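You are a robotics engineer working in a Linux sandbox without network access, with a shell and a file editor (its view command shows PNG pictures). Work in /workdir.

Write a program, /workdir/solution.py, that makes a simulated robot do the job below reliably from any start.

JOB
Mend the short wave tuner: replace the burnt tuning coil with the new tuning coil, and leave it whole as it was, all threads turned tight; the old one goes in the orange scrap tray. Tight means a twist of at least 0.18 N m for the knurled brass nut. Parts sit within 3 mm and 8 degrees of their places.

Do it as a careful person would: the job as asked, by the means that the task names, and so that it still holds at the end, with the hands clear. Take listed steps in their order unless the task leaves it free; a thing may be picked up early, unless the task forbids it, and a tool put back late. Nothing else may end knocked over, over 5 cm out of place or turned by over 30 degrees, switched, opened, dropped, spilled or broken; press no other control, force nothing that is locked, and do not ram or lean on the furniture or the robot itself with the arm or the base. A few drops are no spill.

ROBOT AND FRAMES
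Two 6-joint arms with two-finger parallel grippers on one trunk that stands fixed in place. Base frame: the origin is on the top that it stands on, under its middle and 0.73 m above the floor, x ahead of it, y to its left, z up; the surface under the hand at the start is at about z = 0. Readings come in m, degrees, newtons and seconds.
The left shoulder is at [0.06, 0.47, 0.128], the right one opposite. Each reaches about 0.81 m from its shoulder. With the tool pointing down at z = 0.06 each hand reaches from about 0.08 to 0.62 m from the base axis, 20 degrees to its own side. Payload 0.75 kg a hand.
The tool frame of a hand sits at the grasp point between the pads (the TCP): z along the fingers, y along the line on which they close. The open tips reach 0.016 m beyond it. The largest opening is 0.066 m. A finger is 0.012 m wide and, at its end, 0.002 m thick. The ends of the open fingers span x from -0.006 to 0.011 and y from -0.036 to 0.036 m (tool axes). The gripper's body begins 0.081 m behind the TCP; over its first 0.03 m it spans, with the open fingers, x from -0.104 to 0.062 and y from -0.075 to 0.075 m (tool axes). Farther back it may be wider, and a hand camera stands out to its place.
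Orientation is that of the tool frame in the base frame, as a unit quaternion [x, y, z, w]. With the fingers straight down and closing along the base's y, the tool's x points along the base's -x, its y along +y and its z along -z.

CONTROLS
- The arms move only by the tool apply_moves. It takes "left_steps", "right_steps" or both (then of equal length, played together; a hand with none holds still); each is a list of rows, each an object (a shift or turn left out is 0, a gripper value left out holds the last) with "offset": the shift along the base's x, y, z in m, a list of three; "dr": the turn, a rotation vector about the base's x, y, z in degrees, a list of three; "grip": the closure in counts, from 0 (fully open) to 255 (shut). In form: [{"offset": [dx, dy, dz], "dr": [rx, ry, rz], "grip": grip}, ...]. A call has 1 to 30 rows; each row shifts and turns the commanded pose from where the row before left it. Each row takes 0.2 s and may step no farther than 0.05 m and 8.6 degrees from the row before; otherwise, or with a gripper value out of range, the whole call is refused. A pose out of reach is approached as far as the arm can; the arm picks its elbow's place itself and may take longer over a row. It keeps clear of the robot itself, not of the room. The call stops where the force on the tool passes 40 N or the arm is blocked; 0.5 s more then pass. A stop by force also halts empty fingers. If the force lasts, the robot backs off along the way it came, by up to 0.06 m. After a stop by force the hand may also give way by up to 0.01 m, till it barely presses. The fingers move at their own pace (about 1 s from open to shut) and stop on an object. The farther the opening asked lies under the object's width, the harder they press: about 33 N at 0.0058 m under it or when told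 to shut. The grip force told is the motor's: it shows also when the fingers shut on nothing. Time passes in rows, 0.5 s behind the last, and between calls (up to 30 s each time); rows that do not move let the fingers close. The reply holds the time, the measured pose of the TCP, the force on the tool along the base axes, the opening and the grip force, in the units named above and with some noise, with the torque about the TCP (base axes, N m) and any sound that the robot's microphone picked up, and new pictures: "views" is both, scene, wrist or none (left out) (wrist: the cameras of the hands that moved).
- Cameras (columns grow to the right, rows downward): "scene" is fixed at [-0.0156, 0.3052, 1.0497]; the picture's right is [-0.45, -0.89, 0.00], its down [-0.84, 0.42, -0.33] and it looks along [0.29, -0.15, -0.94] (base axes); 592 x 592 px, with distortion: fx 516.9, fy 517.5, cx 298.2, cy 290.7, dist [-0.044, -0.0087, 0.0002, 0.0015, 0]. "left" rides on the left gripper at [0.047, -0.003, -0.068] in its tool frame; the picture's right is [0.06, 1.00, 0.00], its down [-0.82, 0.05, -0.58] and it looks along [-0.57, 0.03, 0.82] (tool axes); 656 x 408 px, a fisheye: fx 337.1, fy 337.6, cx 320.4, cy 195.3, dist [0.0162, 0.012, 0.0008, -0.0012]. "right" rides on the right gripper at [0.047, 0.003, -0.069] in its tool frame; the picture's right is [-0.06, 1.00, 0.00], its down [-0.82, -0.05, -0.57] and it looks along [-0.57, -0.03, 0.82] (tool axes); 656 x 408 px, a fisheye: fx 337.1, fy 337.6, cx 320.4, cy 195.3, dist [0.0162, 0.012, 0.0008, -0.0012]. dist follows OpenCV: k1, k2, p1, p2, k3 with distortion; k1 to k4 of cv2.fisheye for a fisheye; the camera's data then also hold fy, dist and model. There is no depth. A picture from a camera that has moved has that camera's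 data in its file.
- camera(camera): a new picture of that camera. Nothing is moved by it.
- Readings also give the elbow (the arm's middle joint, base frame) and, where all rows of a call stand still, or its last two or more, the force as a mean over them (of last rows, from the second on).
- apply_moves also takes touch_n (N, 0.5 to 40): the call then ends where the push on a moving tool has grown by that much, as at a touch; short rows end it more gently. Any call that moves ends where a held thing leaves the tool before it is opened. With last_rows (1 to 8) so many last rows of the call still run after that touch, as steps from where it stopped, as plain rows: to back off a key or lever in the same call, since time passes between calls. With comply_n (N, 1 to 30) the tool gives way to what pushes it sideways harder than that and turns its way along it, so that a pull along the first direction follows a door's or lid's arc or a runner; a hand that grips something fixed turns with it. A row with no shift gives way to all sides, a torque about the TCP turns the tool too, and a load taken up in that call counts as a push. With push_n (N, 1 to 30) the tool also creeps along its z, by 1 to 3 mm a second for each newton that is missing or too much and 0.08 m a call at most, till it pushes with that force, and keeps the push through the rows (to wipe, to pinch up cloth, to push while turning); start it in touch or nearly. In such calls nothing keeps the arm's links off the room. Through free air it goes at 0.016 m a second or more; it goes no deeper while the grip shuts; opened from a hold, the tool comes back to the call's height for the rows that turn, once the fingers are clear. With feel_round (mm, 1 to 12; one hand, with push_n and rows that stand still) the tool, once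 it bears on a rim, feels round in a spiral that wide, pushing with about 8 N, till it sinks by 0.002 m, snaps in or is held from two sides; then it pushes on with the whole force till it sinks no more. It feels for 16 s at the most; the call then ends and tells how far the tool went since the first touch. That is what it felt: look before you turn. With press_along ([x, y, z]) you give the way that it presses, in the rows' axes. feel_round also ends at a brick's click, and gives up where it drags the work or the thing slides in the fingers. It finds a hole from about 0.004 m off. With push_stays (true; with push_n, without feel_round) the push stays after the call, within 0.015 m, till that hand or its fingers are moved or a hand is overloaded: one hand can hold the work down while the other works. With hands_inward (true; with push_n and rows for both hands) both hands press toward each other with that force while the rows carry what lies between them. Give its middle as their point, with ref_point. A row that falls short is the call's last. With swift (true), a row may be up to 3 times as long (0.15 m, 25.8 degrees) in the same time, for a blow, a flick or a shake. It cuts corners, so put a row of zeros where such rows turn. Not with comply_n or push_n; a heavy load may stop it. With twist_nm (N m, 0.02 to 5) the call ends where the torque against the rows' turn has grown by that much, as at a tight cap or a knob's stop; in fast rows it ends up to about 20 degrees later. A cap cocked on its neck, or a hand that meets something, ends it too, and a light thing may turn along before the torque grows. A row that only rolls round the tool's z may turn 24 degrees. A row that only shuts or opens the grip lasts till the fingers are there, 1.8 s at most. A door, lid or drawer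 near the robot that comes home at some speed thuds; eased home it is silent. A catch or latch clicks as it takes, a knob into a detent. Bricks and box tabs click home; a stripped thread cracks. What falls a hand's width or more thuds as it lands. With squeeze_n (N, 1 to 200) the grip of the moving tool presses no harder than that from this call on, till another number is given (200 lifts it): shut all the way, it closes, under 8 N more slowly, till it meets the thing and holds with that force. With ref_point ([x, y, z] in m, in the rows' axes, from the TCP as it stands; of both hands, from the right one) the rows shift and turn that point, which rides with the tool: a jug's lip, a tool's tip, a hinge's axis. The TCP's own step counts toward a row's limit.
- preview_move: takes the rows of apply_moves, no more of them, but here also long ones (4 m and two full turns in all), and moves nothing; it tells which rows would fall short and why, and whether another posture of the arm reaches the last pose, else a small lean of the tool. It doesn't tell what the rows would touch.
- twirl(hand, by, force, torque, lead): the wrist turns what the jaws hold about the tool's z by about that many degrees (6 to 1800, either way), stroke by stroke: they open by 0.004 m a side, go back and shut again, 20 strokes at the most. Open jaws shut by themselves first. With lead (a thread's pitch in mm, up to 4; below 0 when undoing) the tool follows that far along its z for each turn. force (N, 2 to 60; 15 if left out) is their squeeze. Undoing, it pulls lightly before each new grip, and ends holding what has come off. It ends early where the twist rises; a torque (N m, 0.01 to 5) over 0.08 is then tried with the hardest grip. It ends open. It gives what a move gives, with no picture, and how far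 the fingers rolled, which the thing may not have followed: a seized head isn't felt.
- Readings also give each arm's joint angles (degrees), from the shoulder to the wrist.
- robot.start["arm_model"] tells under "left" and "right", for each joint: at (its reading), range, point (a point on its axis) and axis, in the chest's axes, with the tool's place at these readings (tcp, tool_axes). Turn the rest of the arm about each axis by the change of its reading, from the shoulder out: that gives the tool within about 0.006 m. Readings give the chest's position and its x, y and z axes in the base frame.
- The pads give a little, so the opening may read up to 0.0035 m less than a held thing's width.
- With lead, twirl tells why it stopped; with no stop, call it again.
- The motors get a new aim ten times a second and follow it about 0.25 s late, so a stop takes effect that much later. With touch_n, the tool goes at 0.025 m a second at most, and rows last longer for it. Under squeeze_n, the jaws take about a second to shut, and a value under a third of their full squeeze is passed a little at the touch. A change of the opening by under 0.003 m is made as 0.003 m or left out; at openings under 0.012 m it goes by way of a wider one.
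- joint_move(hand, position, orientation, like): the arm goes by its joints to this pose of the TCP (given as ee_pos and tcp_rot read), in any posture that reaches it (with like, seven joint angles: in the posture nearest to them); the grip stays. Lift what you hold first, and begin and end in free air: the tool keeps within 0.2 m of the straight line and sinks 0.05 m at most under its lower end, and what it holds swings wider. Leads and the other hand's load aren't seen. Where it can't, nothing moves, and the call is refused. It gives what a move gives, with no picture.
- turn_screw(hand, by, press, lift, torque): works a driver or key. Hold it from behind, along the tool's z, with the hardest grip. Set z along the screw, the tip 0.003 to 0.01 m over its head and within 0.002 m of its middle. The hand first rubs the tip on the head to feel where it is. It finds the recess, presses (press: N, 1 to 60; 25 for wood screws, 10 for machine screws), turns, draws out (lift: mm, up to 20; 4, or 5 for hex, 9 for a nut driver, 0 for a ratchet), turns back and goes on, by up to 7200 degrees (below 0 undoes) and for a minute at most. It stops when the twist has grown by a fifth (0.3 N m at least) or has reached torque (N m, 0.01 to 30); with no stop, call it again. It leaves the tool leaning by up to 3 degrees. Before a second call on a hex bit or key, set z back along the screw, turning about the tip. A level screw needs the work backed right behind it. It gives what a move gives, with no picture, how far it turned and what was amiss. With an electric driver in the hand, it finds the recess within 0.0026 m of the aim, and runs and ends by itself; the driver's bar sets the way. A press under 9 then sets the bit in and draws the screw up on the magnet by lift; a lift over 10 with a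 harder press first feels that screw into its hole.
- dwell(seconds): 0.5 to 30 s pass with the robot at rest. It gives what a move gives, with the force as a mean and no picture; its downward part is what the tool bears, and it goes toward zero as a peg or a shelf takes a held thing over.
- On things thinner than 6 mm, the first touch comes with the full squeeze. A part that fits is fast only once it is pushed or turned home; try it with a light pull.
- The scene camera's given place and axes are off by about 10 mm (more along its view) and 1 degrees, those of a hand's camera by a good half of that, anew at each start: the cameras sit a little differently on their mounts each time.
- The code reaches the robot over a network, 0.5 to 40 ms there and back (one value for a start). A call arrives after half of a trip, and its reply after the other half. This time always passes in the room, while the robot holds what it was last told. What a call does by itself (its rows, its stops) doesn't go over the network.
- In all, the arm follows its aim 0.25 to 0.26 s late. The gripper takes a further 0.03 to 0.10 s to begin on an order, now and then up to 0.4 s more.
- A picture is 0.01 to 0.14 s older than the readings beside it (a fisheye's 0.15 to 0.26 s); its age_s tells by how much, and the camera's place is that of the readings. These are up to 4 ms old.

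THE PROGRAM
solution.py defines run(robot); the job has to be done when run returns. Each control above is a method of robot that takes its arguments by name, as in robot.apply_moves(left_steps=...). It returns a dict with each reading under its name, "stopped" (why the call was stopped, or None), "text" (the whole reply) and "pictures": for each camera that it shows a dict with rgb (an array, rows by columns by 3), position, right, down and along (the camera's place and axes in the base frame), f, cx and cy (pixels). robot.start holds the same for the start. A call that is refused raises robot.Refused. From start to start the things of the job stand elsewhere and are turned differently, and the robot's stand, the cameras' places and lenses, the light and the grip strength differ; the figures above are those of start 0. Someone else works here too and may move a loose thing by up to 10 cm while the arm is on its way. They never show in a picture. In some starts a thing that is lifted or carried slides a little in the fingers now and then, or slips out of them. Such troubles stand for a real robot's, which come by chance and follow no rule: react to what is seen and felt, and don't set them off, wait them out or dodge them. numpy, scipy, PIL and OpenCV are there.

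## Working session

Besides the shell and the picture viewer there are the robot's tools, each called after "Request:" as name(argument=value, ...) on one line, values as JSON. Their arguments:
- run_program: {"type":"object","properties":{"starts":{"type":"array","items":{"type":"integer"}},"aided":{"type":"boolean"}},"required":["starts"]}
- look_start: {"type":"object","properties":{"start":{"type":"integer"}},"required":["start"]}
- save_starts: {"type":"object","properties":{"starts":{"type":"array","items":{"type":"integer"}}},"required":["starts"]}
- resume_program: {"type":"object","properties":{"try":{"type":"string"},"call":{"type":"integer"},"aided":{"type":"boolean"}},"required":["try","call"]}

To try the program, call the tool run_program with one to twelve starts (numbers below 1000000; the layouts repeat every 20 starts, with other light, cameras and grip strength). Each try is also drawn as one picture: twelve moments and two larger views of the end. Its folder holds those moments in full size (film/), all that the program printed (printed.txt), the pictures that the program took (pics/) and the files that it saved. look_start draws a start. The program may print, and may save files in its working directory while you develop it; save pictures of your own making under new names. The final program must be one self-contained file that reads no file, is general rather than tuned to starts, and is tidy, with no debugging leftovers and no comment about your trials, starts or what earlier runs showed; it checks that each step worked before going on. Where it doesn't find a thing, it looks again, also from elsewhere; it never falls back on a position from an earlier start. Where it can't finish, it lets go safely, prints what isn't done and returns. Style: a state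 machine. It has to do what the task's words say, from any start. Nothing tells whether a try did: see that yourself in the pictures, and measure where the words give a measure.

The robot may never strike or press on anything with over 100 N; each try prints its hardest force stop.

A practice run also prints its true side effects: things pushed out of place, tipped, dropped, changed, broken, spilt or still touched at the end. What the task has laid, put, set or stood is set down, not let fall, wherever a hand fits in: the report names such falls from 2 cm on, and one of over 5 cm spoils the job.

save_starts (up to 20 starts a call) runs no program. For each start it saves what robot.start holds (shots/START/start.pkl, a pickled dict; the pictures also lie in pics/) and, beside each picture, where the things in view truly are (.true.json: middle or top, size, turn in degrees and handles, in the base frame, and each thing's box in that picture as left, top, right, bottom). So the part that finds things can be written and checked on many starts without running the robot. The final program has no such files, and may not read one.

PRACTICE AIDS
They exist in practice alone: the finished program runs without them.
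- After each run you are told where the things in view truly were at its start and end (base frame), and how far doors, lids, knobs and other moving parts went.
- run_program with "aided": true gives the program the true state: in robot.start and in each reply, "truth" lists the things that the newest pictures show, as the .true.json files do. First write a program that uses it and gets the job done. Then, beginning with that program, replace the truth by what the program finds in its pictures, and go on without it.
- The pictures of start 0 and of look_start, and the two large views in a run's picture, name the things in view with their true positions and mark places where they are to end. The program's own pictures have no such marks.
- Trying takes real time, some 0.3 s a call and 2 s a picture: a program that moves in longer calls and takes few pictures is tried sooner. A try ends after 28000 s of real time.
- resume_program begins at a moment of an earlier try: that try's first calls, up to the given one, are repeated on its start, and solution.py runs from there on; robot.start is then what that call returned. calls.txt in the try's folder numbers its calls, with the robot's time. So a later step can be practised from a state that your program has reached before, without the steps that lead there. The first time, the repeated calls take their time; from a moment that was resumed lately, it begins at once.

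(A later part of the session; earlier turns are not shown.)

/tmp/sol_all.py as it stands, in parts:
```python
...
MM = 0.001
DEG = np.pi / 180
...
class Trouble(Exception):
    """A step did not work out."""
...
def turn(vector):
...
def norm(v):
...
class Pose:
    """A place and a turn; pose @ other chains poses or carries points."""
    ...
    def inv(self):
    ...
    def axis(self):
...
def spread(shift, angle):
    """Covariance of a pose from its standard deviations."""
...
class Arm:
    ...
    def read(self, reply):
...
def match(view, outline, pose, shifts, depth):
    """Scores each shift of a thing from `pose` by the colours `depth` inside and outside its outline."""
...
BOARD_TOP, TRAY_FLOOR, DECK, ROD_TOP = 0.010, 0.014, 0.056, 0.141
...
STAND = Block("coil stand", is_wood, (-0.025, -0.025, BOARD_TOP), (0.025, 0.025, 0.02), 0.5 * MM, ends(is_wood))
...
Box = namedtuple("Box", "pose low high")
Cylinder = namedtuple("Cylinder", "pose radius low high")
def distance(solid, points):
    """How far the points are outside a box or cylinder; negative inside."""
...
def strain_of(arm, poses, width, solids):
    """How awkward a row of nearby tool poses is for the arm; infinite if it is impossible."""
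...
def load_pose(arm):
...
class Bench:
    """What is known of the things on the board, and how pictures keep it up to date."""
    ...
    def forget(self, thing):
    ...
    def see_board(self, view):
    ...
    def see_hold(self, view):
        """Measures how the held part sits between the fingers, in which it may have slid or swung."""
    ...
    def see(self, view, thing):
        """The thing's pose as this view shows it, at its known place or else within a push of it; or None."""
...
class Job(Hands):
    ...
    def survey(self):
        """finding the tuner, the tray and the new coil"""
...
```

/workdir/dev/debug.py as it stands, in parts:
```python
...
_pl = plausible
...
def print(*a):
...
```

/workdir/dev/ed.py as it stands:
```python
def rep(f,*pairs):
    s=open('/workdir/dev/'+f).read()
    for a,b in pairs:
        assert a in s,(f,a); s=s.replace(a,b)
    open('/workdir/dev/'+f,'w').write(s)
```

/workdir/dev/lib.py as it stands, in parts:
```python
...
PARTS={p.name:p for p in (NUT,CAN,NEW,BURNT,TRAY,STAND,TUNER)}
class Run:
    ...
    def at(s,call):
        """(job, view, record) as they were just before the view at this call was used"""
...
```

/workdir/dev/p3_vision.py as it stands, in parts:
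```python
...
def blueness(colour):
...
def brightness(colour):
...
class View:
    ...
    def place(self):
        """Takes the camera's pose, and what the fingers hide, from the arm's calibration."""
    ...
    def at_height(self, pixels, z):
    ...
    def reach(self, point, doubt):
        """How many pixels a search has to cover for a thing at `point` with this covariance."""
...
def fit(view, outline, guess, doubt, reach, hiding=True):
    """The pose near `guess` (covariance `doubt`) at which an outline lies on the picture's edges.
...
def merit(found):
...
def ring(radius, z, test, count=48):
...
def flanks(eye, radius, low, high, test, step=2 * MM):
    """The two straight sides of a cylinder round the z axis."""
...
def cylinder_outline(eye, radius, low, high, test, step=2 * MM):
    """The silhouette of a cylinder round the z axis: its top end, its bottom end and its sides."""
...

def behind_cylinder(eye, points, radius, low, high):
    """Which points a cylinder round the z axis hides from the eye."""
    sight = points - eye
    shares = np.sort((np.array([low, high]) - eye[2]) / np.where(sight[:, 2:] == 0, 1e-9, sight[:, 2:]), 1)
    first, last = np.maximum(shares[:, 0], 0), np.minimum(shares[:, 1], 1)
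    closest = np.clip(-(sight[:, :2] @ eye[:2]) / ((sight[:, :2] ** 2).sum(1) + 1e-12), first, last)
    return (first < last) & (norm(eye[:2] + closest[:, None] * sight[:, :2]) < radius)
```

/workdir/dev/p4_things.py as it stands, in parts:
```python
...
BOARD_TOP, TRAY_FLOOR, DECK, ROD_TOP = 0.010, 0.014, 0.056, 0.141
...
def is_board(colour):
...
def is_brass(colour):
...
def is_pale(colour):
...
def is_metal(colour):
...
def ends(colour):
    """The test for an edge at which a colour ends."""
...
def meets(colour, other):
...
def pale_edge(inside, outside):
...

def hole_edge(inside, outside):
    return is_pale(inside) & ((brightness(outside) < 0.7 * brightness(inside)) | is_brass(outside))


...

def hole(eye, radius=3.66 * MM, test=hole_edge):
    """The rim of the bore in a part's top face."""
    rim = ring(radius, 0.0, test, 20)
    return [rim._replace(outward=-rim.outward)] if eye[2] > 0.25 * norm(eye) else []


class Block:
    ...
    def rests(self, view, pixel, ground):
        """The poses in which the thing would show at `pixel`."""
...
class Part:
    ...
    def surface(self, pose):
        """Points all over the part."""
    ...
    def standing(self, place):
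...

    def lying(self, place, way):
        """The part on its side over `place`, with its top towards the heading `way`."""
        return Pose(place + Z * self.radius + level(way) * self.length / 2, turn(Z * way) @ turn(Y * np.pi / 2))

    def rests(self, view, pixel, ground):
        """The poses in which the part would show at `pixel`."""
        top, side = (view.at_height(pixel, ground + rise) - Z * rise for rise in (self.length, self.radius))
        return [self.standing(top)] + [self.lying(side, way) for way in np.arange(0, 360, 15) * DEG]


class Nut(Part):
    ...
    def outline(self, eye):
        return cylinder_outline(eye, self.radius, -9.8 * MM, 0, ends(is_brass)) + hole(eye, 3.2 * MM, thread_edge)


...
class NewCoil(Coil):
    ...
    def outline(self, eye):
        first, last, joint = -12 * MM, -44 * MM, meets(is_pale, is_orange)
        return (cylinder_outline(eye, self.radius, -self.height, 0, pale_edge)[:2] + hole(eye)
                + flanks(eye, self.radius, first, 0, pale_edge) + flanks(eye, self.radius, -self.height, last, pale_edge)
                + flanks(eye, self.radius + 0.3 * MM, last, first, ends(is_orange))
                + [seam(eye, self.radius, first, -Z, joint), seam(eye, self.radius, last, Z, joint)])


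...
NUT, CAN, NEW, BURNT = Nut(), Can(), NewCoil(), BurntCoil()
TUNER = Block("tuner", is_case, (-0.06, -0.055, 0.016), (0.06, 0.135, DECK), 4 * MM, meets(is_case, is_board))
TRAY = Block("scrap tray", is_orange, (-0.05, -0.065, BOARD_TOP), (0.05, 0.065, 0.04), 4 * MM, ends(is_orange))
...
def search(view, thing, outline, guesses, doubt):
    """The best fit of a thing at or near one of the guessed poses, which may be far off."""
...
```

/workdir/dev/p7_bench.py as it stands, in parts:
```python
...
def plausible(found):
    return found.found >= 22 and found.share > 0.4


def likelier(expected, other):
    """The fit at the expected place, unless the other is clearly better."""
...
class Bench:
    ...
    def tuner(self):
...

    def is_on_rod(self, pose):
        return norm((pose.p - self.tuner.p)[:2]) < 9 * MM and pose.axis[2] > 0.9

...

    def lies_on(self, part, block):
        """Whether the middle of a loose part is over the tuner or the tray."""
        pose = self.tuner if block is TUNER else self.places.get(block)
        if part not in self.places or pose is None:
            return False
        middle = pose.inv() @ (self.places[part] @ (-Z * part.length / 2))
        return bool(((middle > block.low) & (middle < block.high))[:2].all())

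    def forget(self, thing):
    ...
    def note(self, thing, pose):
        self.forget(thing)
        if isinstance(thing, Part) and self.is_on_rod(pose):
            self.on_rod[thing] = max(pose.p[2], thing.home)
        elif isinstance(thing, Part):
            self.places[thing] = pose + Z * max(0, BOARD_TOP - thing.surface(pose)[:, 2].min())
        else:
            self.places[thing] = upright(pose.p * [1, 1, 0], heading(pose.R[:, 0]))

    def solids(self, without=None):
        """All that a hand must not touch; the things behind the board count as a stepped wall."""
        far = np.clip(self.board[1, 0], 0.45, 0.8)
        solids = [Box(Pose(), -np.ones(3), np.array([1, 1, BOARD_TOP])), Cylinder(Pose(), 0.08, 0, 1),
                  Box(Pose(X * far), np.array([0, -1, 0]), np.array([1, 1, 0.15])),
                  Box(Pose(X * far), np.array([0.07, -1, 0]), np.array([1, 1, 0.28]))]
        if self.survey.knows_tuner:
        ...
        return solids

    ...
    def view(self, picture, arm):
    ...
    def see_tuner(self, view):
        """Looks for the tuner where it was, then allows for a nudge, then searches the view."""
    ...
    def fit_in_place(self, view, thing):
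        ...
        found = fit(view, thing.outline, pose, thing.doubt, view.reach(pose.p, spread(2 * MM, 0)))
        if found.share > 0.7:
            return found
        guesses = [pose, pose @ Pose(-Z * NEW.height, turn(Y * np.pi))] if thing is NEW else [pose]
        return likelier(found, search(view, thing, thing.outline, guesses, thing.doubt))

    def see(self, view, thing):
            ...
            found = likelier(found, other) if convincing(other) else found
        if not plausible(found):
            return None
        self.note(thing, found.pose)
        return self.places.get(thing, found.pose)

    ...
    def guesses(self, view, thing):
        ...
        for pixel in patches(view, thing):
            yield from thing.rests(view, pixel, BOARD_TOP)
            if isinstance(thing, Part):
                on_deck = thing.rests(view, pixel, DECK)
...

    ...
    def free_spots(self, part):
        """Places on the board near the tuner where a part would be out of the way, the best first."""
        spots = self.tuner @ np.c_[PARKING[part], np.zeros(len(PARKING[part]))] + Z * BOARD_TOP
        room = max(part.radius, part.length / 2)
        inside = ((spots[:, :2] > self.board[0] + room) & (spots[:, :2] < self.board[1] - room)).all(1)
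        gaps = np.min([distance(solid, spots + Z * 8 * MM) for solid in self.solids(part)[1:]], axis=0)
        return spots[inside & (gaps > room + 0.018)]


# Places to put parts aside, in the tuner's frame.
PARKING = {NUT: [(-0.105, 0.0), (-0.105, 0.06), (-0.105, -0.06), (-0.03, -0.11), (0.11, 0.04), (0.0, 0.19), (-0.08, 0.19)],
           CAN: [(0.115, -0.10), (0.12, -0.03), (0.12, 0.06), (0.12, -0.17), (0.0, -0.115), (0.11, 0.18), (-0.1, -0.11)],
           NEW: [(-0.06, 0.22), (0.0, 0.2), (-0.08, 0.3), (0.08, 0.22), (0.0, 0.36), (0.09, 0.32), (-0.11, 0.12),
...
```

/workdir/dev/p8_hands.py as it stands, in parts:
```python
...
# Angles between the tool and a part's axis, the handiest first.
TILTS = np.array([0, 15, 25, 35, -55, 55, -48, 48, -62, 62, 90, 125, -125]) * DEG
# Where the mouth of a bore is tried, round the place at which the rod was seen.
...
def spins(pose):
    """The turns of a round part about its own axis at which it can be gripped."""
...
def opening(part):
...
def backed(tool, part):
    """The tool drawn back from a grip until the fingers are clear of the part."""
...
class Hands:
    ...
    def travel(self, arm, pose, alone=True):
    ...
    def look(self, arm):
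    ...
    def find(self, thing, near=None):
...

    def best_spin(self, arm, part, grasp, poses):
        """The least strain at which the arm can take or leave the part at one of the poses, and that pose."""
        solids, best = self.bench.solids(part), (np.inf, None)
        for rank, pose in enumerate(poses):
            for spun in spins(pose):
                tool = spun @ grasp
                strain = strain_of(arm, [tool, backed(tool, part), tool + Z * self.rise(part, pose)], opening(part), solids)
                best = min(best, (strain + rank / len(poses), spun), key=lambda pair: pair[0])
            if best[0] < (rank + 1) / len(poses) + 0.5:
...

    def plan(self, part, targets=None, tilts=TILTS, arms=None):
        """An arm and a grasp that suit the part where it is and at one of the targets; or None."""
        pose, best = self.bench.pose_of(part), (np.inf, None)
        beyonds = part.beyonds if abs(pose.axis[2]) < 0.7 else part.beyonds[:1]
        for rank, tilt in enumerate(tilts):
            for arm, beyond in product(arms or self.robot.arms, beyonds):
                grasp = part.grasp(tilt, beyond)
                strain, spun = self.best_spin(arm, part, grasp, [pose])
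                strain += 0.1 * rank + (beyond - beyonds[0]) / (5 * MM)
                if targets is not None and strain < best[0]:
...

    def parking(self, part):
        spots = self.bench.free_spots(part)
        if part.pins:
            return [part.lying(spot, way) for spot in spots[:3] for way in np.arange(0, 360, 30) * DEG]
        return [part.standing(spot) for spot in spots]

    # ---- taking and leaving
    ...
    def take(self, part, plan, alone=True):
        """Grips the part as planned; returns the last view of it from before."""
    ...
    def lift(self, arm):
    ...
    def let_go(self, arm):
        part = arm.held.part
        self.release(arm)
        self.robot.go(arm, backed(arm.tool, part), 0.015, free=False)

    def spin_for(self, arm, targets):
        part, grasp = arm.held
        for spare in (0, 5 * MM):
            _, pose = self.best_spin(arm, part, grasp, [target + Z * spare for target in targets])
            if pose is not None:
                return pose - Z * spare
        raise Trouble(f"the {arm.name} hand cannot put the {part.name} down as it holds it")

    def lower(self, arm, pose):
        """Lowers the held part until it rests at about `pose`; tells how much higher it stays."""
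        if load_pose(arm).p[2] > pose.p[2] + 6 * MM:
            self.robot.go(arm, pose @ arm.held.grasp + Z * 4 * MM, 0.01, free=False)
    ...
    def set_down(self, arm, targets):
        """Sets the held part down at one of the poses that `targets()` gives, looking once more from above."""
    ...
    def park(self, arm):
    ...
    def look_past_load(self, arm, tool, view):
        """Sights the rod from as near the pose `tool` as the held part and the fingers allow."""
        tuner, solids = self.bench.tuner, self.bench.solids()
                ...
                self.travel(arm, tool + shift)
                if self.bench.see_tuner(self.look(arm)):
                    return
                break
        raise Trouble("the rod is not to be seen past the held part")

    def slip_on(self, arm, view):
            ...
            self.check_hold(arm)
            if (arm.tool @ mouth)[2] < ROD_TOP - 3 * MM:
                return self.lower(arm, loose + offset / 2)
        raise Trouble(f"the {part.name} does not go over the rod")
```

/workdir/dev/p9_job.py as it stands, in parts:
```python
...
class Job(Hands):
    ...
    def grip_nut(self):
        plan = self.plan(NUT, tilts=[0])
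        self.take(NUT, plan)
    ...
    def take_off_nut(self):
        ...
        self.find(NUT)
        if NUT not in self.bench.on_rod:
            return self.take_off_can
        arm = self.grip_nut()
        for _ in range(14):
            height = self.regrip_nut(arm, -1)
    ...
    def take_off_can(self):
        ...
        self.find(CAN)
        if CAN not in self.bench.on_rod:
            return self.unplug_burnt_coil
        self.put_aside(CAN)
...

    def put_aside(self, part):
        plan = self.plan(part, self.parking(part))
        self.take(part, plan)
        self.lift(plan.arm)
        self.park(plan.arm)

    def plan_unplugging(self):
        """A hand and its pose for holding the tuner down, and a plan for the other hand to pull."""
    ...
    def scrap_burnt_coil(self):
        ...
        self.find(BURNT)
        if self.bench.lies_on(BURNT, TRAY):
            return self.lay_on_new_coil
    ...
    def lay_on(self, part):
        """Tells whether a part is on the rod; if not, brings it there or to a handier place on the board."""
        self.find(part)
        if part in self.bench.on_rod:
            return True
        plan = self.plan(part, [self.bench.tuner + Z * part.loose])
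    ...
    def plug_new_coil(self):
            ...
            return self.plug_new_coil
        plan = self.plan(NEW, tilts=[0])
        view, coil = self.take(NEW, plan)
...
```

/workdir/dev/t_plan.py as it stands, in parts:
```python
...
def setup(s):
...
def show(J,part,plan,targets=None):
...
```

```bash
cd /workdir/dev; cp -r /workdir/dev /tmp/dev_bak_022; grep -n "behind_cylinder\|uncover\|is_wood\|CAPACITOR" p*.py | cut -c1-100; python3 - <<'EOF'
from ed import rep
rep('p4_things.py',
('''def hole_edge(inside, outside):
    return is_pale(inside) & ((brightness(outside) < 0.7 * brightness(inside)) | is_brass(outside))
''','''def flange_edge(inside, outside):
    return pale_edge(inside, outside) | is_metal(inside) & is_board(outside)


def winding_edge(inside, outside):
    return (blueness(inside) < -0.06) & (blueness(outside) > blueness(inside) + 0.12)


def hole_edge(inside, outside):
    return is_metal(inside) & ((brightness(outside) < 0.7 * brightness(inside)) | is_brass(outside))
'''),
('''def hole(eye, radius=3.66 * MM, test=hole_edge):
    """The rim of the bore in a part's top face."""
    rim = ring(radius, 0.0, test, 20)
    return [rim._replace(outward=-rim.outward)] if eye[2] > 0.25 * norm(eye) else []
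''','''def faces(eye, z, way):
    """Whether the eye looks on to an end face at height z that is turned `way`, up or down."""
    return way * (eye[2] - z) > 0.25 * norm(eye)


def bore(radius, z, test):
    rim = ring(radius, z, test, 20)
    return rim._replace(outward=-rim.outward)


def hole(eye, radius=3.66 * MM, test=hole_edge):
    """The rim of the bore in a part's top face."""
    return [bore(radius, 0.0, test)] if faces(eye, 0.0, 1) else []
'''),
('''    def lying(self, place, way):''','''    def flipped(self, pose):
        return pose @ Pose(-Z * self.height, turn(Y * np.pi))

    def lying(self, place, way):'''),
('''        return [self.standing(top)] + [self.lying(side, way) for way in np.arange(0, 360, 15) * DEG]
''','''        return ([self.standing(top), Pose(top, turn(Y * np.pi))]
                + [self.lying(side, way) for way in np.arange(0, 360, 15) * DEG])
'''),
('''        return cylinder_outline(eye, self.radius, -9.8 * MM, 0, ends(is_brass)) + hole(eye, 3.2 * MM, thread_edge)
''','''        edges = cylinder_outline(eye, self.radius, -9.8 * MM, 0, ends(is_brass)) + hole(eye, 3.2 * MM, thread_edge)
        if faces(eye, -self.height, -1):
            edges += [bore(3.2 * MM, -self.height, thread_edge), ring(8.6 * MM, -self.height, meets(is_brass, is_brass), 32)]
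        return edges
'''),
('''        return (cylinder_outline(eye, self.radius, -self.height, 0, pale_edge)[:2] + hole(eye)
                + flanks(eye, self.radius, first, 0, pale_edge) + flanks(eye, self.radius, -self.height, last, pale_edge)
                + flanks(eye, self.radius + 0.3 * MM, last, first, ends(is_orange))
''','''        return (cylinder_outline(eye, self.radius, -self.height, 0, flange_edge)[:2] + hole(eye)
                + flanks(eye, self.radius, first, 0, flange_edge) + flanks(eye, self.radius, -self.height, last, flange_edge)
                + flanks(eye, self.radius + 0.3 * MM, last, first, winding_edge)
'''))
rep('p7_bench.py',
('''    return found.found >= 22 and found.share > 0.4
''','''    return found.found >= 22 and found.share > (0.3 if found.found >= 50 else 0.4)
'''),
('''    def is_on_rod(self, pose):''','''    def floor(self, places):
        """The height of the board, or of the bench in front of it."""
        return BOARD_TOP * (places[..., 0] > self.board[0, 0])

    def is_on_rod(self, pose):'''),
('''        middle = pose.inv() @ (self.places[part] @ (-Z * part.length / 2))
        return bool(((middle > block.low) & (middle < block.high))[:2].all())
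''','''        middle = pose.inv() @ part.middle(self.places[part])
        return bool(((middle > block.low) & (middle < block.high))[:2].all())

    def is_parked(self, part):
        return part in self.places and norm((self.tuner.inv() @ part.middle(self.places[part]))[:2] - PARKING[part]).min() < 0.02
'''),
('''    def lies_on(self, part, block):
        """Whether the middle of a loose part is over the tuner or the tray."""
        pose = self.tuner if block is TUNER else self.places.get(block)
        if part not in self.places or pose is None:
            return False
        middle = pose.inv() @ part.middle(self.places[part])
        return bool(((middle > block.low) & (middle < block.high))[:2].all())
''','''    def is_in_tray(self, part):
        if part not in self.places or TRAY not in self.places:
            return False
        middle = self.places[TRAY].inv() @ part.middle(self.places[part])
        return bool(((middle > TRAY.low) & (middle < TRAY.high))[:2].all())
'''),
('''pose + Z * max(0, BOARD_TOP - thing.surface(pose)[:, 2].min())''','''pose + Z * max(0, self.floor(thing.middle(pose)) - thing.surface(pose)[:, 2].min())'''),
('''        far = np.clip(self.board[1, 0], 0.45, 0.8)
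        solids = [Box(Pose(), -np.ones(3), np.array([1, 1, BOARD_TOP])), Cylinder(Pose(), 0.08, 0, 1),
''','''        near, far = min(self.board[0, 0], 0.25), np.clip(self.board[1, 0], 0.45, 0.8)
        solids = [Box(Pose(), -np.ones(3), np.array([1, 1, 0])),
                  Box(Pose(X * near), np.array([-3 * MM, -1, -1]), np.array([1, 1, BOARD_TOP])), Cylinder(Pose(), 0.08, 0, 1),
'''),
('''        if found.share > 0.7:
            return found
        guesses = [pose, pose @ Pose(-Z * NEW.height, turn(Y * np.pi))] if thing is NEW else [pose]
        return likelier(found, search(view, thing, thing.outline, guesses, thing.doubt))
''','''        return found if found.share > 0.7 else likelier(found, search(view, thing, thing.outline, [pose], thing.doubt))

    @staticmethod
    def right_way_round(view, part, found):
        """The fit as it is, unless the part's two ends show clearly that it lies the other way round."""
        flipped = part.flipped(found.pose)
        other = fit(view, part.outline, flipped, part.doubt, view.reach(flipped.p, spread(2 * MM, 0)))
        return other if merit(other) > 1.12 * merit(found) else found
'''),
('''        if not plausible(found):
            return None
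        self.note(thing, found.pose)
''','''        if found.found and isinstance(thing, Part) and not self.is_on_rod(found.pose):
            found = self.right_way_round(view, thing, found)
        if not plausible(found):
            return None
        self.note(thing, found.pose)
'''),
('''            yield from thing.rests(view, pixel, BOARD_TOP)
''','''            yield from thing.rests(view, pixel, self.floor(view.at_height(pixel, 2 * BOARD_TOP)))
'''),
('''        """Places on the board near the tuner where a part would be out of the way, the best first."""
        spots = self.tuner @ np.c_[PARKING[part], np.zeros(len(PARKING[part]))] + Z * BOARD_TOP
        room = max(part.radius, part.length / 2)
        inside = ((spots[:, :2] > self.board[0] + room) & (spots[:, :2] < self.board[1] - room)).all(1)
        gaps = np.min([distance(solid, spots + Z * 8 * MM) for solid in self.solids(part)[1:]], axis=0)
        return spots[inside & (gaps > room + 0.018)]


# Places to put parts aside, in the tuner's frame.
PARKING = {NUT: [(-0.105, 0.0), (-0.105, 0.06), (-0.105, -0.06), (-0.03, -0.11), (0.11, 0.04), (0.0, 0.19), (-0.08, 0.19)],
''','''        """Level places near the tuner where a part would be out of the way, the best first."""
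        spots = self.tuner @ np.c_[PARKING[part], np.zeros(len(PARKING[part]))]
        spots[:, 2] = self.floor(spots)
        room = max(part.radius, part.length / 2)
        on_board = ((spots[:, :2] > self.board[0] + room) & (spots[:, :2] < self.board[1] - room)).all(1)
        before_board = (spots[:, 0] < self.board[0, 0] - room - 0.01) & (norm(spots) > 0.195)
        gaps = np.min([distance(solid, spots + Z * 8 * MM) for solid in self.solids(part)[2:]], axis=0)
        return spots[(on_board | before_board) & (gaps > room + 0.018)]


# Places to put parts aside, in the tuner's frame.  The nut goes on the bench, as the board gives under the work.
PARKING = {NUT: [(-0.185, -0.08), (-0.185, 0.08), (-0.185, -0.14), (-0.185, 0.14), (-0.185, -0.21), (-0.185, 0.21),
                 (-0.22, -0.15), (-0.22, 0.15), (-0.105, 0.06), (-0.105, -0.06)],
'''))
rep('p4_things.py',('''    def flipped(self, pose):''','''    def middle(self, pose):
        return pose @ (-Z * self.length / 2)

    def flipped(self, pose):'''))
rep('p8_hands.py',
('''[0, 15, 25, 35, -55, 55, -48, 48, -62, 62, 90, 125, -125]''','''[0, 15, 25, 35, -55, 55, -48, 48, -62, 62, 90, 125, -125, 140, -140]'''),
('''    def best_spin(self, arm, part, grasp, poses):
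        """The least strain at which the arm can take or leave the part at one of the poses, and that pose."""
        solids, best = self.bench.solids(part), (np.inf, None)
        for rank, pose in enumerate(poses):
            for spun in spins(pose):
                tool = spun @ grasp
                strain = strain_of(arm, [tool, backed(tool, part), tool + Z * self.rise(part, pose)], opening(part), solids)
''','''    def best_spin(self, arm, part, grasp, poses, lifting=True):
        """The least strain at which the arm can take or leave the part at one of the poses, and that pose."""
        solids, best = self.bench.solids(part), (np.inf, None)
        for rank, pose in enumerate(poses):
            rise = Z * self.rise(part, pose) * lifting
            for spun in spins(pose):
                tool = spun @ grasp
                strain = strain_of(arm, [tool, backed(tool, part), tool + rise], opening(part), solids)
'''),
('''    def plan(self, part, targets=None, tilts=TILTS, arms=None):
        """An arm and a grasp that suit the part where it is and at one of the targets; or None."""
''','''    def plan(self, part, targets=None):
        """An arm and a grasp that suit the part where it is and at one of the targets; or None.

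        Without targets the part is to be turned or pressed where it is, with the tool along its axis.
        """
'''),
('''        for rank, tilt in enumerate(tilts):
            for arm, beyond in product(arms or self.robot.arms, beyonds):
                grasp = part.grasp(tilt, beyond)
                strain, spun = self.best_spin(arm, part, grasp, [pose])
''','''        for rank, tilt in enumerate([0.0] if targets is None else TILTS):
            for arm, beyond in product(self.robot.arms, beyonds):
                grasp = part.grasp(tilt, beyond)
                strain, spun = self.best_spin(arm, part, grasp, [pose], targets is not None)
'''),
('''    def parking(self, part):
        spots = self.bench.free_spots(part)
        if part.pins:
            return [part.lying(spot, way) for spot in spots[:3] for way in np.arange(0, 360, 30) * DEG]
        return [part.standing(spot) for spot in spots]
''','''    def standing_room(self, part):
        return [] if part.pins else [part.standing(spot) for spot in self.bench.free_spots(part)]

    def lying_room(self, part):
        return [part.lying(spot, way) for spot in self.bench.free_spots(part)[:4] for way in np.arange(0, 360, 30) * DEG]
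'''),
('''        part = arm.held.part
        self.set_down(arm, lambda: self.parking(part))
''','''        part, grasp = arm.held
        stands = self.best_spin(arm, part, grasp, [pose + Z * 5 * MM for pose in self.standing_room(part)])[1]
        self.set_down(arm, lambda: self.standing_room(part) if stands else self.lying_room(part))

    def put_aside(self, part):
        plan = self.plan(part, self.standing_room(part)) or self.plan(part, self.lying_room(part))
        self.take(part, plan)
        self.lift(plan.arm)
        self.park(plan.arm)
'''),
('''        """Sights the rod from as near the pose `tool` as the held part and the fingers allow."""''',
 '''        """Sights the rod from as near the pose `tool` as the held part and the fingers allow, if they do."""'''),
('''                if self.bench.see_tuner(self.look(arm)):
                    return
                break
        raise Trouble("the rod is not to be seen past the held part")
''','''                if not self.bench.see_tuner(self.look(arm)):
                    raise Trouble("the tuner is not where it was")
                return
        self.travel(arm, tool)
'''),
('''            if (arm.tool @ mouth)[2] < ROD_TOP - 3 * MM:
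                return''','''            if (arm.tool @ mouth)[2] < ROD_TOP - 3 * MM:
                self.look(arm)
                return'''))
rep('p9_job.py',
('''        plan = self.plan(NUT, tilts=[0])''','''        plan = self.plan(NUT)'''),
('''        plan = self.plan(NEW, tilts=[0])''','''        plan = self.plan(NEW)'''),
('''        if NUT not in self.bench.on_rod:
            return self.take_off_can
        arm = self.grip_nut()
''','''        if self.bench.is_parked(NUT):
            return self.take_off_can
        if NUT not in self.bench.on_rod:
            self.put_aside(NUT)
            return self.take_off_nut
        arm = self.grip_nut()
'''),
('''        if CAN not in self.bench.on_rod:
            return self.unplug_burnt_coil''','''        if self.bench.is_parked(CAN):
            return self.unplug_burnt_coil'''),
('''    def put_aside(self, part):
        plan = self.plan(part, self.parking(part))
        self.take(part, plan)
        self.lift(plan.arm)
        self.park(plan.arm)

''',''),
('self.bench.lies_on(BURNT, TRAY)','self.bench.is_in_tray(BURNT)'),
('''        """Tells whether a part is on the rod; if not, brings it there or to a handier place on the board."""
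        self.find(part)
        if part in self.bench.on_rod:
''','''        """Tells whether a part is well down on the rod; if not, brings it there or to a handier place."""
        self.find(part)
        if self.bench.on_rod.get(part, np.inf) < part.loose + 2.8 * MM:
'''))
s=open('p3_vision.py').read(); i=s.index('def behind_cylinder'); open('p3_vision.py','w').write(s[:i])
EOF
cat build.sh t_plan.py
```

```text
p3_vision.py:80:    def uncover(self):
p3_vision.py:270:def behind_cylinder(eye, points, radius, low, high):
p4_things.py:6:CAPACITOR = np.array([[-0.025, 0.08, DECK], [0.035, 0.12, 0.094]])
p4_things.py:25:def is_wood(colour):
p4_things.py:193:STAND = Block("coil stand", is_wood, (-0.025, -0.025, BOARD_TOP), (0.025, 0.025, 0.
p7_bench.py:73:            solids += [TUNER.solid(self.tuner), Box(self.tuner, *CAPACITOR), Cylinder
p9_job.py:268:            view.uncover()
#!/bin/bash
# usage: build.sh [extra files]; concatenates the parts into solution.py
cd /workdir
cat dev/p[0-9]*.py "$@" > solution.py
python3 -c "import ast;ast.parse(open('solution.py').read())" && wc -l solution.py
from lib import *
import json,time
def setup(s):
    st=pickle.load(open(f'/workdir/shots/{s}/start.pkl','rb')); J=Job(Link(st)); b=J.bench
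    for a in J.robot.arms:
        v=b.view(st['pictures'][a.name],a); b.survey.see_fingers(v); b.see_tuner(v)
    b.board[:]=[[.2,b.tuner.p[1]-.4],[.53,b.tuner.p[1]+.48]]
    for a in J.robot.arms[::-1]:
        v=b.view(st['pictures'][a.name],a)
        for th in (STAND,NEW) if a.name=='left' else (TRAY,): b.see(v,th)
    if NEW in b.places: p=b.places[NEW]; b.places[NEW]=NEW.lying(p@(-Z*.03)*[1,1,0]+Z*.01,heading(p.axis))
    for th in (TRAY,STAND):
        if th in b.places: p=b.places[th]; b.places[th]=upright(p.p*[1,1,0],heading(p.R[:,0]))
    return J
def show(J,part,plan,targets=None):
    if plan is None: return 'NONE'
    a=plan.arm; g=plan.grasp; tilt=np.arctan2(g.axis[0],-g.axis[2])/DEG
    s1,_=J.best_spin(a,part,g,[J.bench.pose_of(part)]); o=f'{a.name[0]} t{tilt:.0f} s{s1:.1f}'
    if targets: 
        s2,p=J.best_spin(a,part,g,targets); o+=f'/{s2:.1f}'
        if part is NEW: o+=f' b{-(g.inv()@(-Z*part.grip_depth))[2]*-1e3:.0f} q{(a.posture(p@g)/DEG)[3:].round()}'
    return o
if __name__=='__main__':
  for s in range(int(sys.argv[1]),int(sys.argv[2])):
    J=setup(s); b=J.bench; t0=time.time(); o=f'{s} y{b.tuner.p[1]:.2f} '
    p=J.plan(NUT,tilts=[0]); o+='nut '+show(J,NUT,p,J.parking(NUT)); b.note(NUT,J.best_spin(p.arm,NUT,p.grasp,J.parking(NUT))[1])
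    p=J.plan(CAN,J.parking(CAN)); o+=' | can '+show(J,CAN,p,J.parking(CAN)); b.note(CAN,J.best_spin(p.arm,CAN,p.grasp,J.parking(CAN))[1])
    o+=f' {(b.tuner.inv()@b.places[CAN].p)[:2]}'
    h,pose,p=J.plan_unplugging(); o+=f' | pull {show(J,BURNT,p)} holdroll {h.posture(pose)[5]/DEG:.0f}'
    b.on_rod[BURNT]=.126
    p=J.plan(BURNT,J.scrap_places()); o+=' | scrap '+show(J,BURNT,p,J.scrap_places()); b.forget(BURNT)
    if NEW in b.places:
        T=[b.tuner+Z*NEW.loose]; p=J.plan(NEW,T); o+=f' | new h{heading(b.places[NEW].axis)/DEG:.0f} '+show(J,NEW,p,T)
        if p is None: p=J.plan(NEW,J.parking(NEW)); o+=' relay '+show(J,NEW,p,J.parking(NEW))
    print(o,f't{time.time()-t0:.0f}')
```

```bash
cd /workdir/dev; cat > t_b.py <<'EOF'
from lib import *
import os
for name in sorted(os.listdir('/workdir/runs')):
    if not os.path.exists(f'/workdir/runs/{name}/views.pkl') or name<'019': continue
    r=Run(name); board=np.array([[np.inf]*2,[-np.inf]*2]); out=[]
    for v in r.views[2:11]:
        job,view,rec=r.at(v['call']); b=job.bench; b.board=board; b.see_board(view); board=b.board
        out.append(round((board[0,0]-b.tuner.p[0]+.345)*1e3))
    print(name,out,(board-b.tuner.p[:2]+[.345,-.04]).round(3).ravel().tolist())
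EOF
python3 t_b.py
cat > t_reg.py <<'EOF'
"""replay all see/hold of given runs; print only anomalies"""
from lib import *
import lib,re
TRUE={NUT:"knurled brass nut",CAN:"screening can",NEW:"new tuning coil",BURNT:"burnt tuning coil",TRAY:"orange scrap tray",TUNER:"tuner case",STAND:""}
L=[]; _pl=plausible
def pl(f): L.append(f); return _pl(f)
lib.plausible=pl
RAT=[]
def rwr(view,part,found):
    flipped = part.flipped(found.pose)
    other = fit(view, part.outline, flipped, part.doubt, view.reach(flipped.p, spread(2 * MM, 0)))
    RAT.append(merit(other)/merit(found))
    return other if merit(other) > 1.12 * merit(found) else found
if len(sys.argv)>1 and sys.argv[1]=='-r': Bench.right_way_round=staticmethod(rwr); sys.argv.pop(1)
stats={}
for run in sys.argv[1:]:
    r=Run(run); todo={}
    for l in open(f'/workdir/runs/{run}/log.txt'):
        m=re.match(r' *(\d+) +(tuner|hold|see (?:nut|can|new coil|burnt coil))( .*)',l)
        if m and 0<int(m[1])<1300: todo.setdefault(int(m[1]),[]).append((m[2],m[3]))
    for c,what in todo.items():
        job,v,rec=r.at(c); b=job.bench; b.survey.covariance*=0.02; b.board=np.array([[b.tuner.p[0]-.145,-.5],[.53,.5]])
        tt=[t for t in rec['truth'] or [] if t['name']=='tuner case']
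        off=(b.tuner@np.array([0,.04,0])-tt[0]['centre'])*[1,1,0] if tt else np.zeros(3)
        for w,old in what:
            if w=='tuner': b.see_tuner(v); continue
            RAT.clear()
            if w=='hold': t=v.arm.held.part; p=load_pose(v.arm) if b.see_hold(v) else None; p=p and load_pose(v.arm)
            else: t=PARTS[w[4:]]; p=b.see(v,t)
            tr=[x for x in rec['truth'] or [] if x['name']==TRUE[t] and 'centre' in x]
            key=(w[:4],t.name,'rod' if t in b.on_rod else '')
            if p is None or not tr:
                if tr and 'None' not in old and 'False' not in old: print(run,c,w,t.name,'LOST',L[-1].found,round(L[-1].share,2))
                continue
            e=(t.middle(p)-tr[0]['centre']-off)*1e3; dt=np.arccos(np.clip(p.axis[2],-1,1))/DEG-tr[0]['tilt']
            stats.setdefault(key,[]).append((norm(e),abs(dt),L[-1].share,RAT[0] if RAT else 0))
            if (abs(dt)>9 or norm(e[:2])>5 or (RAT and RAT[0]>1.05)) and t is not BURNT: print(run,c,w,t.name,e.round(1),round(dt),L[-1].found,round(L[-1].share,2),np.round(RAT,2),'dist',norm(p.p-v.pose.p).round(2))
for k,s in sorted(stats.items()): s=np.array(s); print(k,len(s),'med',np.median(s,0).round(2),'min share',s[:,2].min().round(2))
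EOF
(python3 t_reg.py -r 022_start1 022_start3 022_start4 022_start6 019_start0 019_start2 > /tmp/r1.txt 2>&1 &  python3 t_reg.py -r 022_start7 022_start8 022_start9 022_start11 019_start10 019_start16 > /tmp/r2.txt 2>&1; wait); cat /tmp/r1.txt /tmp/r2.txt | cut -c1-140
```

```text
019_start0 [205, 201, 202, 202, 205, 205, 204, 204, 204] [0.204, -0.437, 0.556, 0.436]
019_start10 [203, 203, 204, 204, 202, 201, 202, 202, 202] [0.202, -0.436, 0.526, 0.433]
019_start16 [206, 205, 205, 205, 204, 203, 203, 203, 203] [0.203, -0.437, 0.531, 0.435]
019_start2 [207, 206, 207, 207, 205, 203, 204, 204, 204] [0.204, -0.437, 0.531, 0.436]
022_start1 [202, 198, 199, 199, 202, 202, 201, 201, 201] [0.201, -0.437, 0.533, 0.434]
022_start11 [204, 204, 205, 205, 206, 205, 204, 204, 204] [0.204, -0.438, 0.54, 0.433]
022_start3 [205, 205, 205, 204, 204, 203, 203, 203, 203] [0.203, -0.437, 0.532, 0.434]
022_start4 [205, 204, 204, 204, 203, 202, 203, 203, 203] [0.203, -0.437, 0.53, 0.435]
022_start6 [205, 204, 204, 205, 201, 198, 199, 199, 199] [0.199, -0.436, 0.53, 0.434]
022_start7 [208, 208, 209, 209, 209, 208, 208, 204, 204] [0.204, -0.436, 0.532, 0.434]
022_start8 [206, 206, 207, 207, 206, 204, 205, 205, 205] [0.205, -0.437, 0.528, 0.434]
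022_start9 [204, 204, 203, 203, 200, 199, 198, 198, 198] [0.198, -0.436, 0.526, 0.435]
022_start1 392 see nut nut [ 0.6 -0.4 -0.2] -1 88 0.85 [1.39] dist 0.21
022_start1 396 see nut nut [ 0.7  1.2 -0.3] -1 82 0.79 [2.02] dist 0.12
022_start1 408 hold nut [ 0.4  1.5 -2.4] -172 39 0.68 [] dist 0.09
022_start1 411 hold nut [ 0.5 -0.2 -1.3] -172 40 0.71 [] dist 0.09
022_start1 415 hold nut [-1.2  2.1  1.3] -169 38 0.7 [] dist 0.09
022_start1 448 hold nut [-1.6  2.9  2. ] -162 27 0.53 [] dist 0.08
022_start1 473 hold nut [-1.3  3.5  2. ] -166 29 0.57 [] dist 0.08
022_start1 497 hold nut [-1.6  3.5  1.3] -168 29 0.57 [] dist 0.08
022_start1 525 hold nut [-1.9  3.   1.8] -167 28 0.54 [] dist 0.08
022_start1 547 hold nut [-2.   2.9  2.1] -168 28 0.54 [] dist 0.08
022_start1 569 hold nut [-1.5  3.2  2.3] -167 28 0.54 [] dist 0.08
022_start1 573 hold nut [-1.4  4.7  2.1] -167 29 0.57 [] dist 0.08
022_start1 582 see nut nut [-0.6  0.6 -0.3] -1 83 0.8 [1.32] dist 0.22
022_start1 586 see nut nut [-0.2  1.4 -0.2] 0 87 0.84 [2.37] dist 0.12
022_start1 603 hold nut [ 1.2 -0.  -3.9] -174 45 0.79 [] dist 0.09
022_start1 606 hold nut [ 1.6 -2.  -5.4] -173 38 0.64 [] dist 0.09
022_start1 610 hold nut [ 0.4  0.6 -1.5] -174 43 0.75 [] dist 0.09
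022_start1 642 hold nut [-0.3  0.5 -1.5] -173 36 0.64 [] dist 0.09
022_start1 661 see nut nut [-0.2  0.3 -1.4] -180 63 0.88 [] dist 0.18
022_start1 665 see nut nut [-0.5  0.4 -0.8] -179 46 0.64 [] dist 0.11
022_start1 674 see nut nut [-0.2  0.  -2.7] -180 49 0.68 [] dist 0.09
022_start1 714 see nut nut [-1.2 -0.7 -2.3] -180 43 0.6 [] dist 0.09
022_start1 757 see nut nut [-1.  -0.7 -2.1] -180 46 0.64 [] dist 0.09
022_start1 798 see nut nut [-1.1 -0.5 -2. ] -180 41 0.57 [] dist 0.09
022_start1 840 see nut nut [ 0.6 -0.3 -2.7] -180 48 0.67 [] dist 0.09
022_start1 880 see nut nut [-0.3 -0.3 -2.3] -180 49 0.68 [] dist 0.09
022_start1 923 see nut nut [-1.1 -0.7 -2.4] -180 46 0.64 [] dist 0.09
022_start1 965 see nut nut [-0.9 -0.5 -2.3] -179 47 0.65 [] dist 0.09
022_start1 1006 see nut nut [ 0.1  0.3 -2.1] -180 44 0.61 [] dist 0.09
022_start1 1049 see nut nut [-0.7  0.2 -1.6] -180 44 0.6 [] dist 0.09
022_start1 1090 see nut nut [-0.7  0.6 -1.6] -180 47 0.64 [] dist 0.09
022_start1 1133 see nut nut [-1.2  0.3 -2.6] -180 44 0.61 [] dist 0.09
022_start1 1175 see nut nut [-1.  -0.3 -2.5] -179 46 0.64 [] dist 0.09
022_start1 1220 see nut nut [-0.5  0.3 -2. ] -180 47 0.65 [] dist 0.09
022_start1 1265 hold nut [-0.7  0.  -2.9] -179 40 0.69 [] dist 0.09
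022_start1 1268 hold nut [-1.9  0.8 -3.1] -174 39 0.67 [] dist 0.09
022_start1 1272 hold nut [-1.2  1.8 -1.9] -170 37 0.66 [] dist 0.09
022_start1 1282 see nut nut [-1.   0.6 -0.2] -1 85 0.82 [1.44] dist 0.21
022_start1 1286 see nut nut [-1.   1.  -0.5] 0 84 0.81 [2.15] dist 0.12
022_start1 1298 hold nut [ 0.7  0.6 -4.8] -175 44 0.75 [] dist 0.09
022_start3 152 see new coil new coil [-1.4  0.3  0.3] 1 99 0.72 [1.1] dist 0.37
('hold', 'burnt coil', '') 12 med [2.57 1.65 0.78 0.  ] min share 0.53
('hold', 'can', '') 29 med [1.82 0.28 0.61 0.  ] min share 0.44
('hold', 'new coil', '') 24 med [1.48 0.74 0.65 0.  ] min share 0.45
('hold', 'nut', '') 46 med [1.6  1.16 0.8  0.  ] min share 0.53
('see ', 'burnt coil', '') 10 med [2.57 0.93 0.87 1.  ] min share 0.54
('see ', 'burnt coil', 'rod') 26 med [1.11 2.21 0.82 0.  ] min share 0.6
('see ', 'can', '') 28 med [1.7  0.48 0.73 0.2 ] min share 0.4
('see ', 'can', 'rod') 21 med [1.29 0.24 0.62 0.  ] min share 0.6
('see ', 'new coil', '') 26 med [2.26 0.29 0.83 0.53] min share 0.66
('see ', 'new coil', 'rod') 18 med [1.74 0.97 0.61 0.  ] min share 0.49
('see ', 'nut', '') 29 med [1.39 0.68 0.81 0.76] min share 0.71
('see ', 'nut', 'rod') 133 med [0.76 0.76 0.89 0.  ] min share 0.57
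022_start7 235 see can can [4.8 2.5 0.3] 1 68 0.52 [0.05] dist 0.26
022_start7 283 see new coil new coil [-3.8  3.9  0.2] 0 120 0.78 [0.56] dist 0.11
('hold', 'burnt coil', '') 12 med [2.82 1.9  0.76 0.  ] min share 0.52
('hold', 'can', '') 36 med [1.79 0.41 0.6  0.  ] min share 0.44
('hold', 'new coil', '') 32 med [1.25 0.6  0.64 0.  ] min share 0.56
('hold', 'nut', '') 33 med [1.55 0.63 0.88 0.  ] min share 0.64
('see ', 'burnt coil', '') 10 med [5.35 0.8  0.72 1.  ] min share 0.55
('see ', 'burnt coil', 'rod') 24 med [1.19 2.14 0.82 0.  ] min share 0.62
('see ', 'can', '') 41 med [1.99 0.49 0.68 0.16] min share 0.41
('see ', 'can', 'rod') 21 med [1.04 0.25 0.62 0.  ] min share 0.61
('see ', 'new coil', '') 39 med [1.07 0.23 0.87 0.51] min share 0.51
('see ', 'new coil', 'rod') 26 med [1.47 1.03 0.61 0.  ] min share 0.45
('see ', 'nut', '') 37 med [1.9  1.25 0.81 0.72] min share 0.43
('see ', 'nut', 'rod') 116 med [0.71 0.8  0.88 0.  ] min share 0.69
```

```bash
cd /workdir/dev; python3 - <<'EOF'
s=open('t_plan.py').read()
s=s[:s.index("if __name__")]+'''if __name__=='__main__':
  for s in [int(x) for x in sys.argv[1:]]:
    J=setup(s); b=J.bench; t0=time.time(); o=f'{s} y{b.tuner.p[1]:.2f} '
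    b.board[:]=[[b.tuner.p[0]-.143,b.tuner.p[1]-.4],[.53,b.tuner.p[1]+.48]]
    p=J.plan(NUT); o+='nut '+show(J,NUT,p,J.standing_room(NUT)); b.note(NUT,J.best_spin(p.arm,NUT,p.grasp,J.standing_room(NUT))[1]); o+=f' {b.places[NUT].p*1e3}'
    p=J.plan(CAN,J.standing_room(CAN)); o+=' | can '+show(J,CAN,p,J.standing_room(CAN)); b.note(CAN,J.best_spin(p.arm,CAN,p.grasp,J.standing_room(CAN))[1])
    o+=f' {(b.tuner.inv()@b.places[CAN].p)[:2]}'
    b.forget(BURNT); b.on_rod[NEW]=.118; b.places.pop(NEW,None); print(o)
    for part,spots in ((CAN,[b.places[CAN].p*[1,1,0]+Z*.01,b.tuner@np.array([-.11,-.03,.01])]),(NUT,[b.places[NUT].p*[1,1,0],b.tuner@np.array([-.11,0,.01]),b.tuner@np.array([.1,0,.01]),b.tuner@np.array([-.04,.04,DECK])])):
        T=[b.tuner+Z*part.loose]
        for spot in spots:
            o=f'   {part.name} {spot*1e3}: '
            for nm,pose in [('up',part.standing(spot)),('inv',Pose(spot,turn(Y*np.pi)))]+[(w,part.lying(spot,w*DEG)) for w in (0,90,180,270)]:
                b.places[part]=pose; p=J.plan(part,T); how='rod'
                if p is None: p=J.plan(part,J.standing_room(part)); how='stand'
                if p is None: p=J.plan(part,J.lying_room(part)); how='lie'
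                o+=f'{nm}>'+(f'{how} {p.arm.name[0]}{np.arctan2(p.grasp.axis[0],-p.grasp.axis[2])/DEG:.0f}' if p else 'NONE')+' | '
            print(o,f't{time.time()-t0:.0f}',flush=True)
        b.forget(part); b.on_rod[part]=part.home
'''
open('t_plan.py','w').write(s)
EOF
(timeout 560 python3 t_plan.py 0 7 > /tmp/r1.txt 2>&1 & timeout 560 python3 t_plan.py 2 5 > /tmp/r2.txt 2>&1; wait); cat /tmp/r1.txt /tmp/r2.txt
```

```text
0 y0.06 nut l t0 s0.0/0.0 [155.44 140.09  13.  ] | can l t0 s0.0/0.8 [0.12 0.06]
   can [459.91 113.2   10.  ]: up>rod l0 | inv>NONE | 0>NONE | 90>NONE | 180>rod l-62 | 270>NONE |  t2
   can [227.94  28.42  10.  ]: up>rod l0 | inv>lie l140 | 0>NONE | 90>rod l-62 | 180>lie r90 | 270>rod r55 |  t4
   nut [155.44 140.09   0.  ]: up>rod l0 | inv>lie l140 | 0>rod l-55 | 90>rod l-62 | 180>rod l-55 | 270>rod r-55 |  t7
   nut [228.62  58.41  10.  ]: up>rod l0 | inv>lie l140 | 0>NONE | 90>rod l-62 | 180>rod l-62 | 270>rod l62 |  t9
   nut [438.56  53.66  10.  ]: up>rod l0 | inv>NONE | 0>NONE | 90>NONE | 180>NONE | 270>NONE |  t11
   nut [299.5   96.82  56.  ]: up>rod l0 | inv>lie l125 | 0>lie l125 | 90>rod l62 | 180>rod l35 | 270>NONE |  t12
7 y0.01 nut l t0 s0.0/0.1 [160.07 154.26  13.  ] | can r t15 s0.0/0.0 [ 0.11 -0.1 ]
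   can [460.16 -85.62  10.  ]: up>rod r15 | inv>lie r-140 | 0>lie r125 | 90>NONE | 180>rod r-62 | 270>NONE |  t2
   can [235.13 -15.71  10.  ]: up>rod r15 | inv>lie r-125 | 0>NONE | 90>lie r90 | 180>lie r90 | 270>rod r55 |  t5
   nut [160.07 154.26   0.  ]: up>rod l0 | inv>lie l140 | 0>rod l-55 | 90>rod l48 | 180>rod l-55 | 270>rod r-55 |  t7
   nut [235.12  14.29  10.  ]: up>rod l0 | inv>lie r140 | 0>NONE | 90>rod l-62 | 180>lie r90 | 270>rod r-62 |  t9
   nut [445.12  14.37  10.  ]: up>NONE | inv>NONE | 0>NONE | 90>NONE | 180>NONE | 270>NONE |  t13
   nut [305.11  54.32  56.  ]: up>rod l0 | inv>lie l125 | 0>lie r125 | 90>rod l62 | 180>rod l-55 | 270>NONE |  t14
2 y-0.05 nut r t0 s0.0/0.0 [ 155.29 -122.09   13.  ] | can r t0 s0.0/0.3 [ 0.11 -0.1 ]
   can [ 454.87 -147.62   10.  ]: up>rod r0 | inv>lie r-140 | 0>lie r125 | 90>NONE | 180>rod r-62 | 270>NONE |  t2
   can [231.2  -73.48  10.  ]: up>rod r0 | inv>lie r140 | 0>lie r125 | 90>lie r90 | 180>lie r90 | 270>rod r-62 |  t4
   nut [ 155.29 -122.09    0.  ]: up>rod r0 | inv>lie r140 | 0>rod r-55 | 90>rod l-62 | 180>rod r-62 | 270>rod r-62 |  t6
   nut [231.75 -43.49  10.  ]: up>rod r0 | inv>lie r140 | 0>NONE | 90>rod l-62 | 180>rod r-62 | 270>rod r62 |  t9
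   nut [441.72 -47.36  10.  ]: up>rod r0 | inv>NONE | 0>NONE | 90>NONE | 180>NONE | 270>NONE |  t10
   nut [302.48  -4.78  56.  ]: up>rod r0 | inv>lie r125 | 0>lie l125 | 90>rod l62 | 180>rod r-55 | 270>NONE |  t12
5 y-0.09 nut r t0 s0.0/0.0 [ 156.5  -175.32   13.  ] | can r t0 s0.0/0.4 [ 0.11 -0.1 ]
   can [ 456.67 -192.56   10.  ]: up>rod r0 | inv>lie r-125 | 0>lie r125 | 90>NONE | 180>rod r-62 | 270>NONE |  t2
   can [ 231.04 -124.63   10.  ]: up>rod r0 | inv>lie r140 | 0>lie r125 | 90>lie r90 | 180>rod r-55 | 270>rod r-55 |  t4
   nut [ 156.5  -175.32    0.  ]: up>rod r0 | inv>lie r140 | 0>rod r-55 | 90>rod l-55 | 180>rod r-55 | 270>rod r48 |  t6
   nut [230.76 -94.64  10.  ]: up>rod r0 | inv>lie r140 | 0>lie r125 | 90>rod r62 | 180>rod r-55 | 270>rod r-62 |  t8
   nut [440.75 -92.7   10.  ]: up>rod r0 | inv>NONE | 0>NONE | 90>NONE | 180>NONE | 270>NONE |  t9
   nut [300.39 -53.99  56.  ]: up>rod r0 | inv>lie r125 | 0>lie r125 | 90>rod l62 | 180>rod r-55 | 270>NONE |  t11
```

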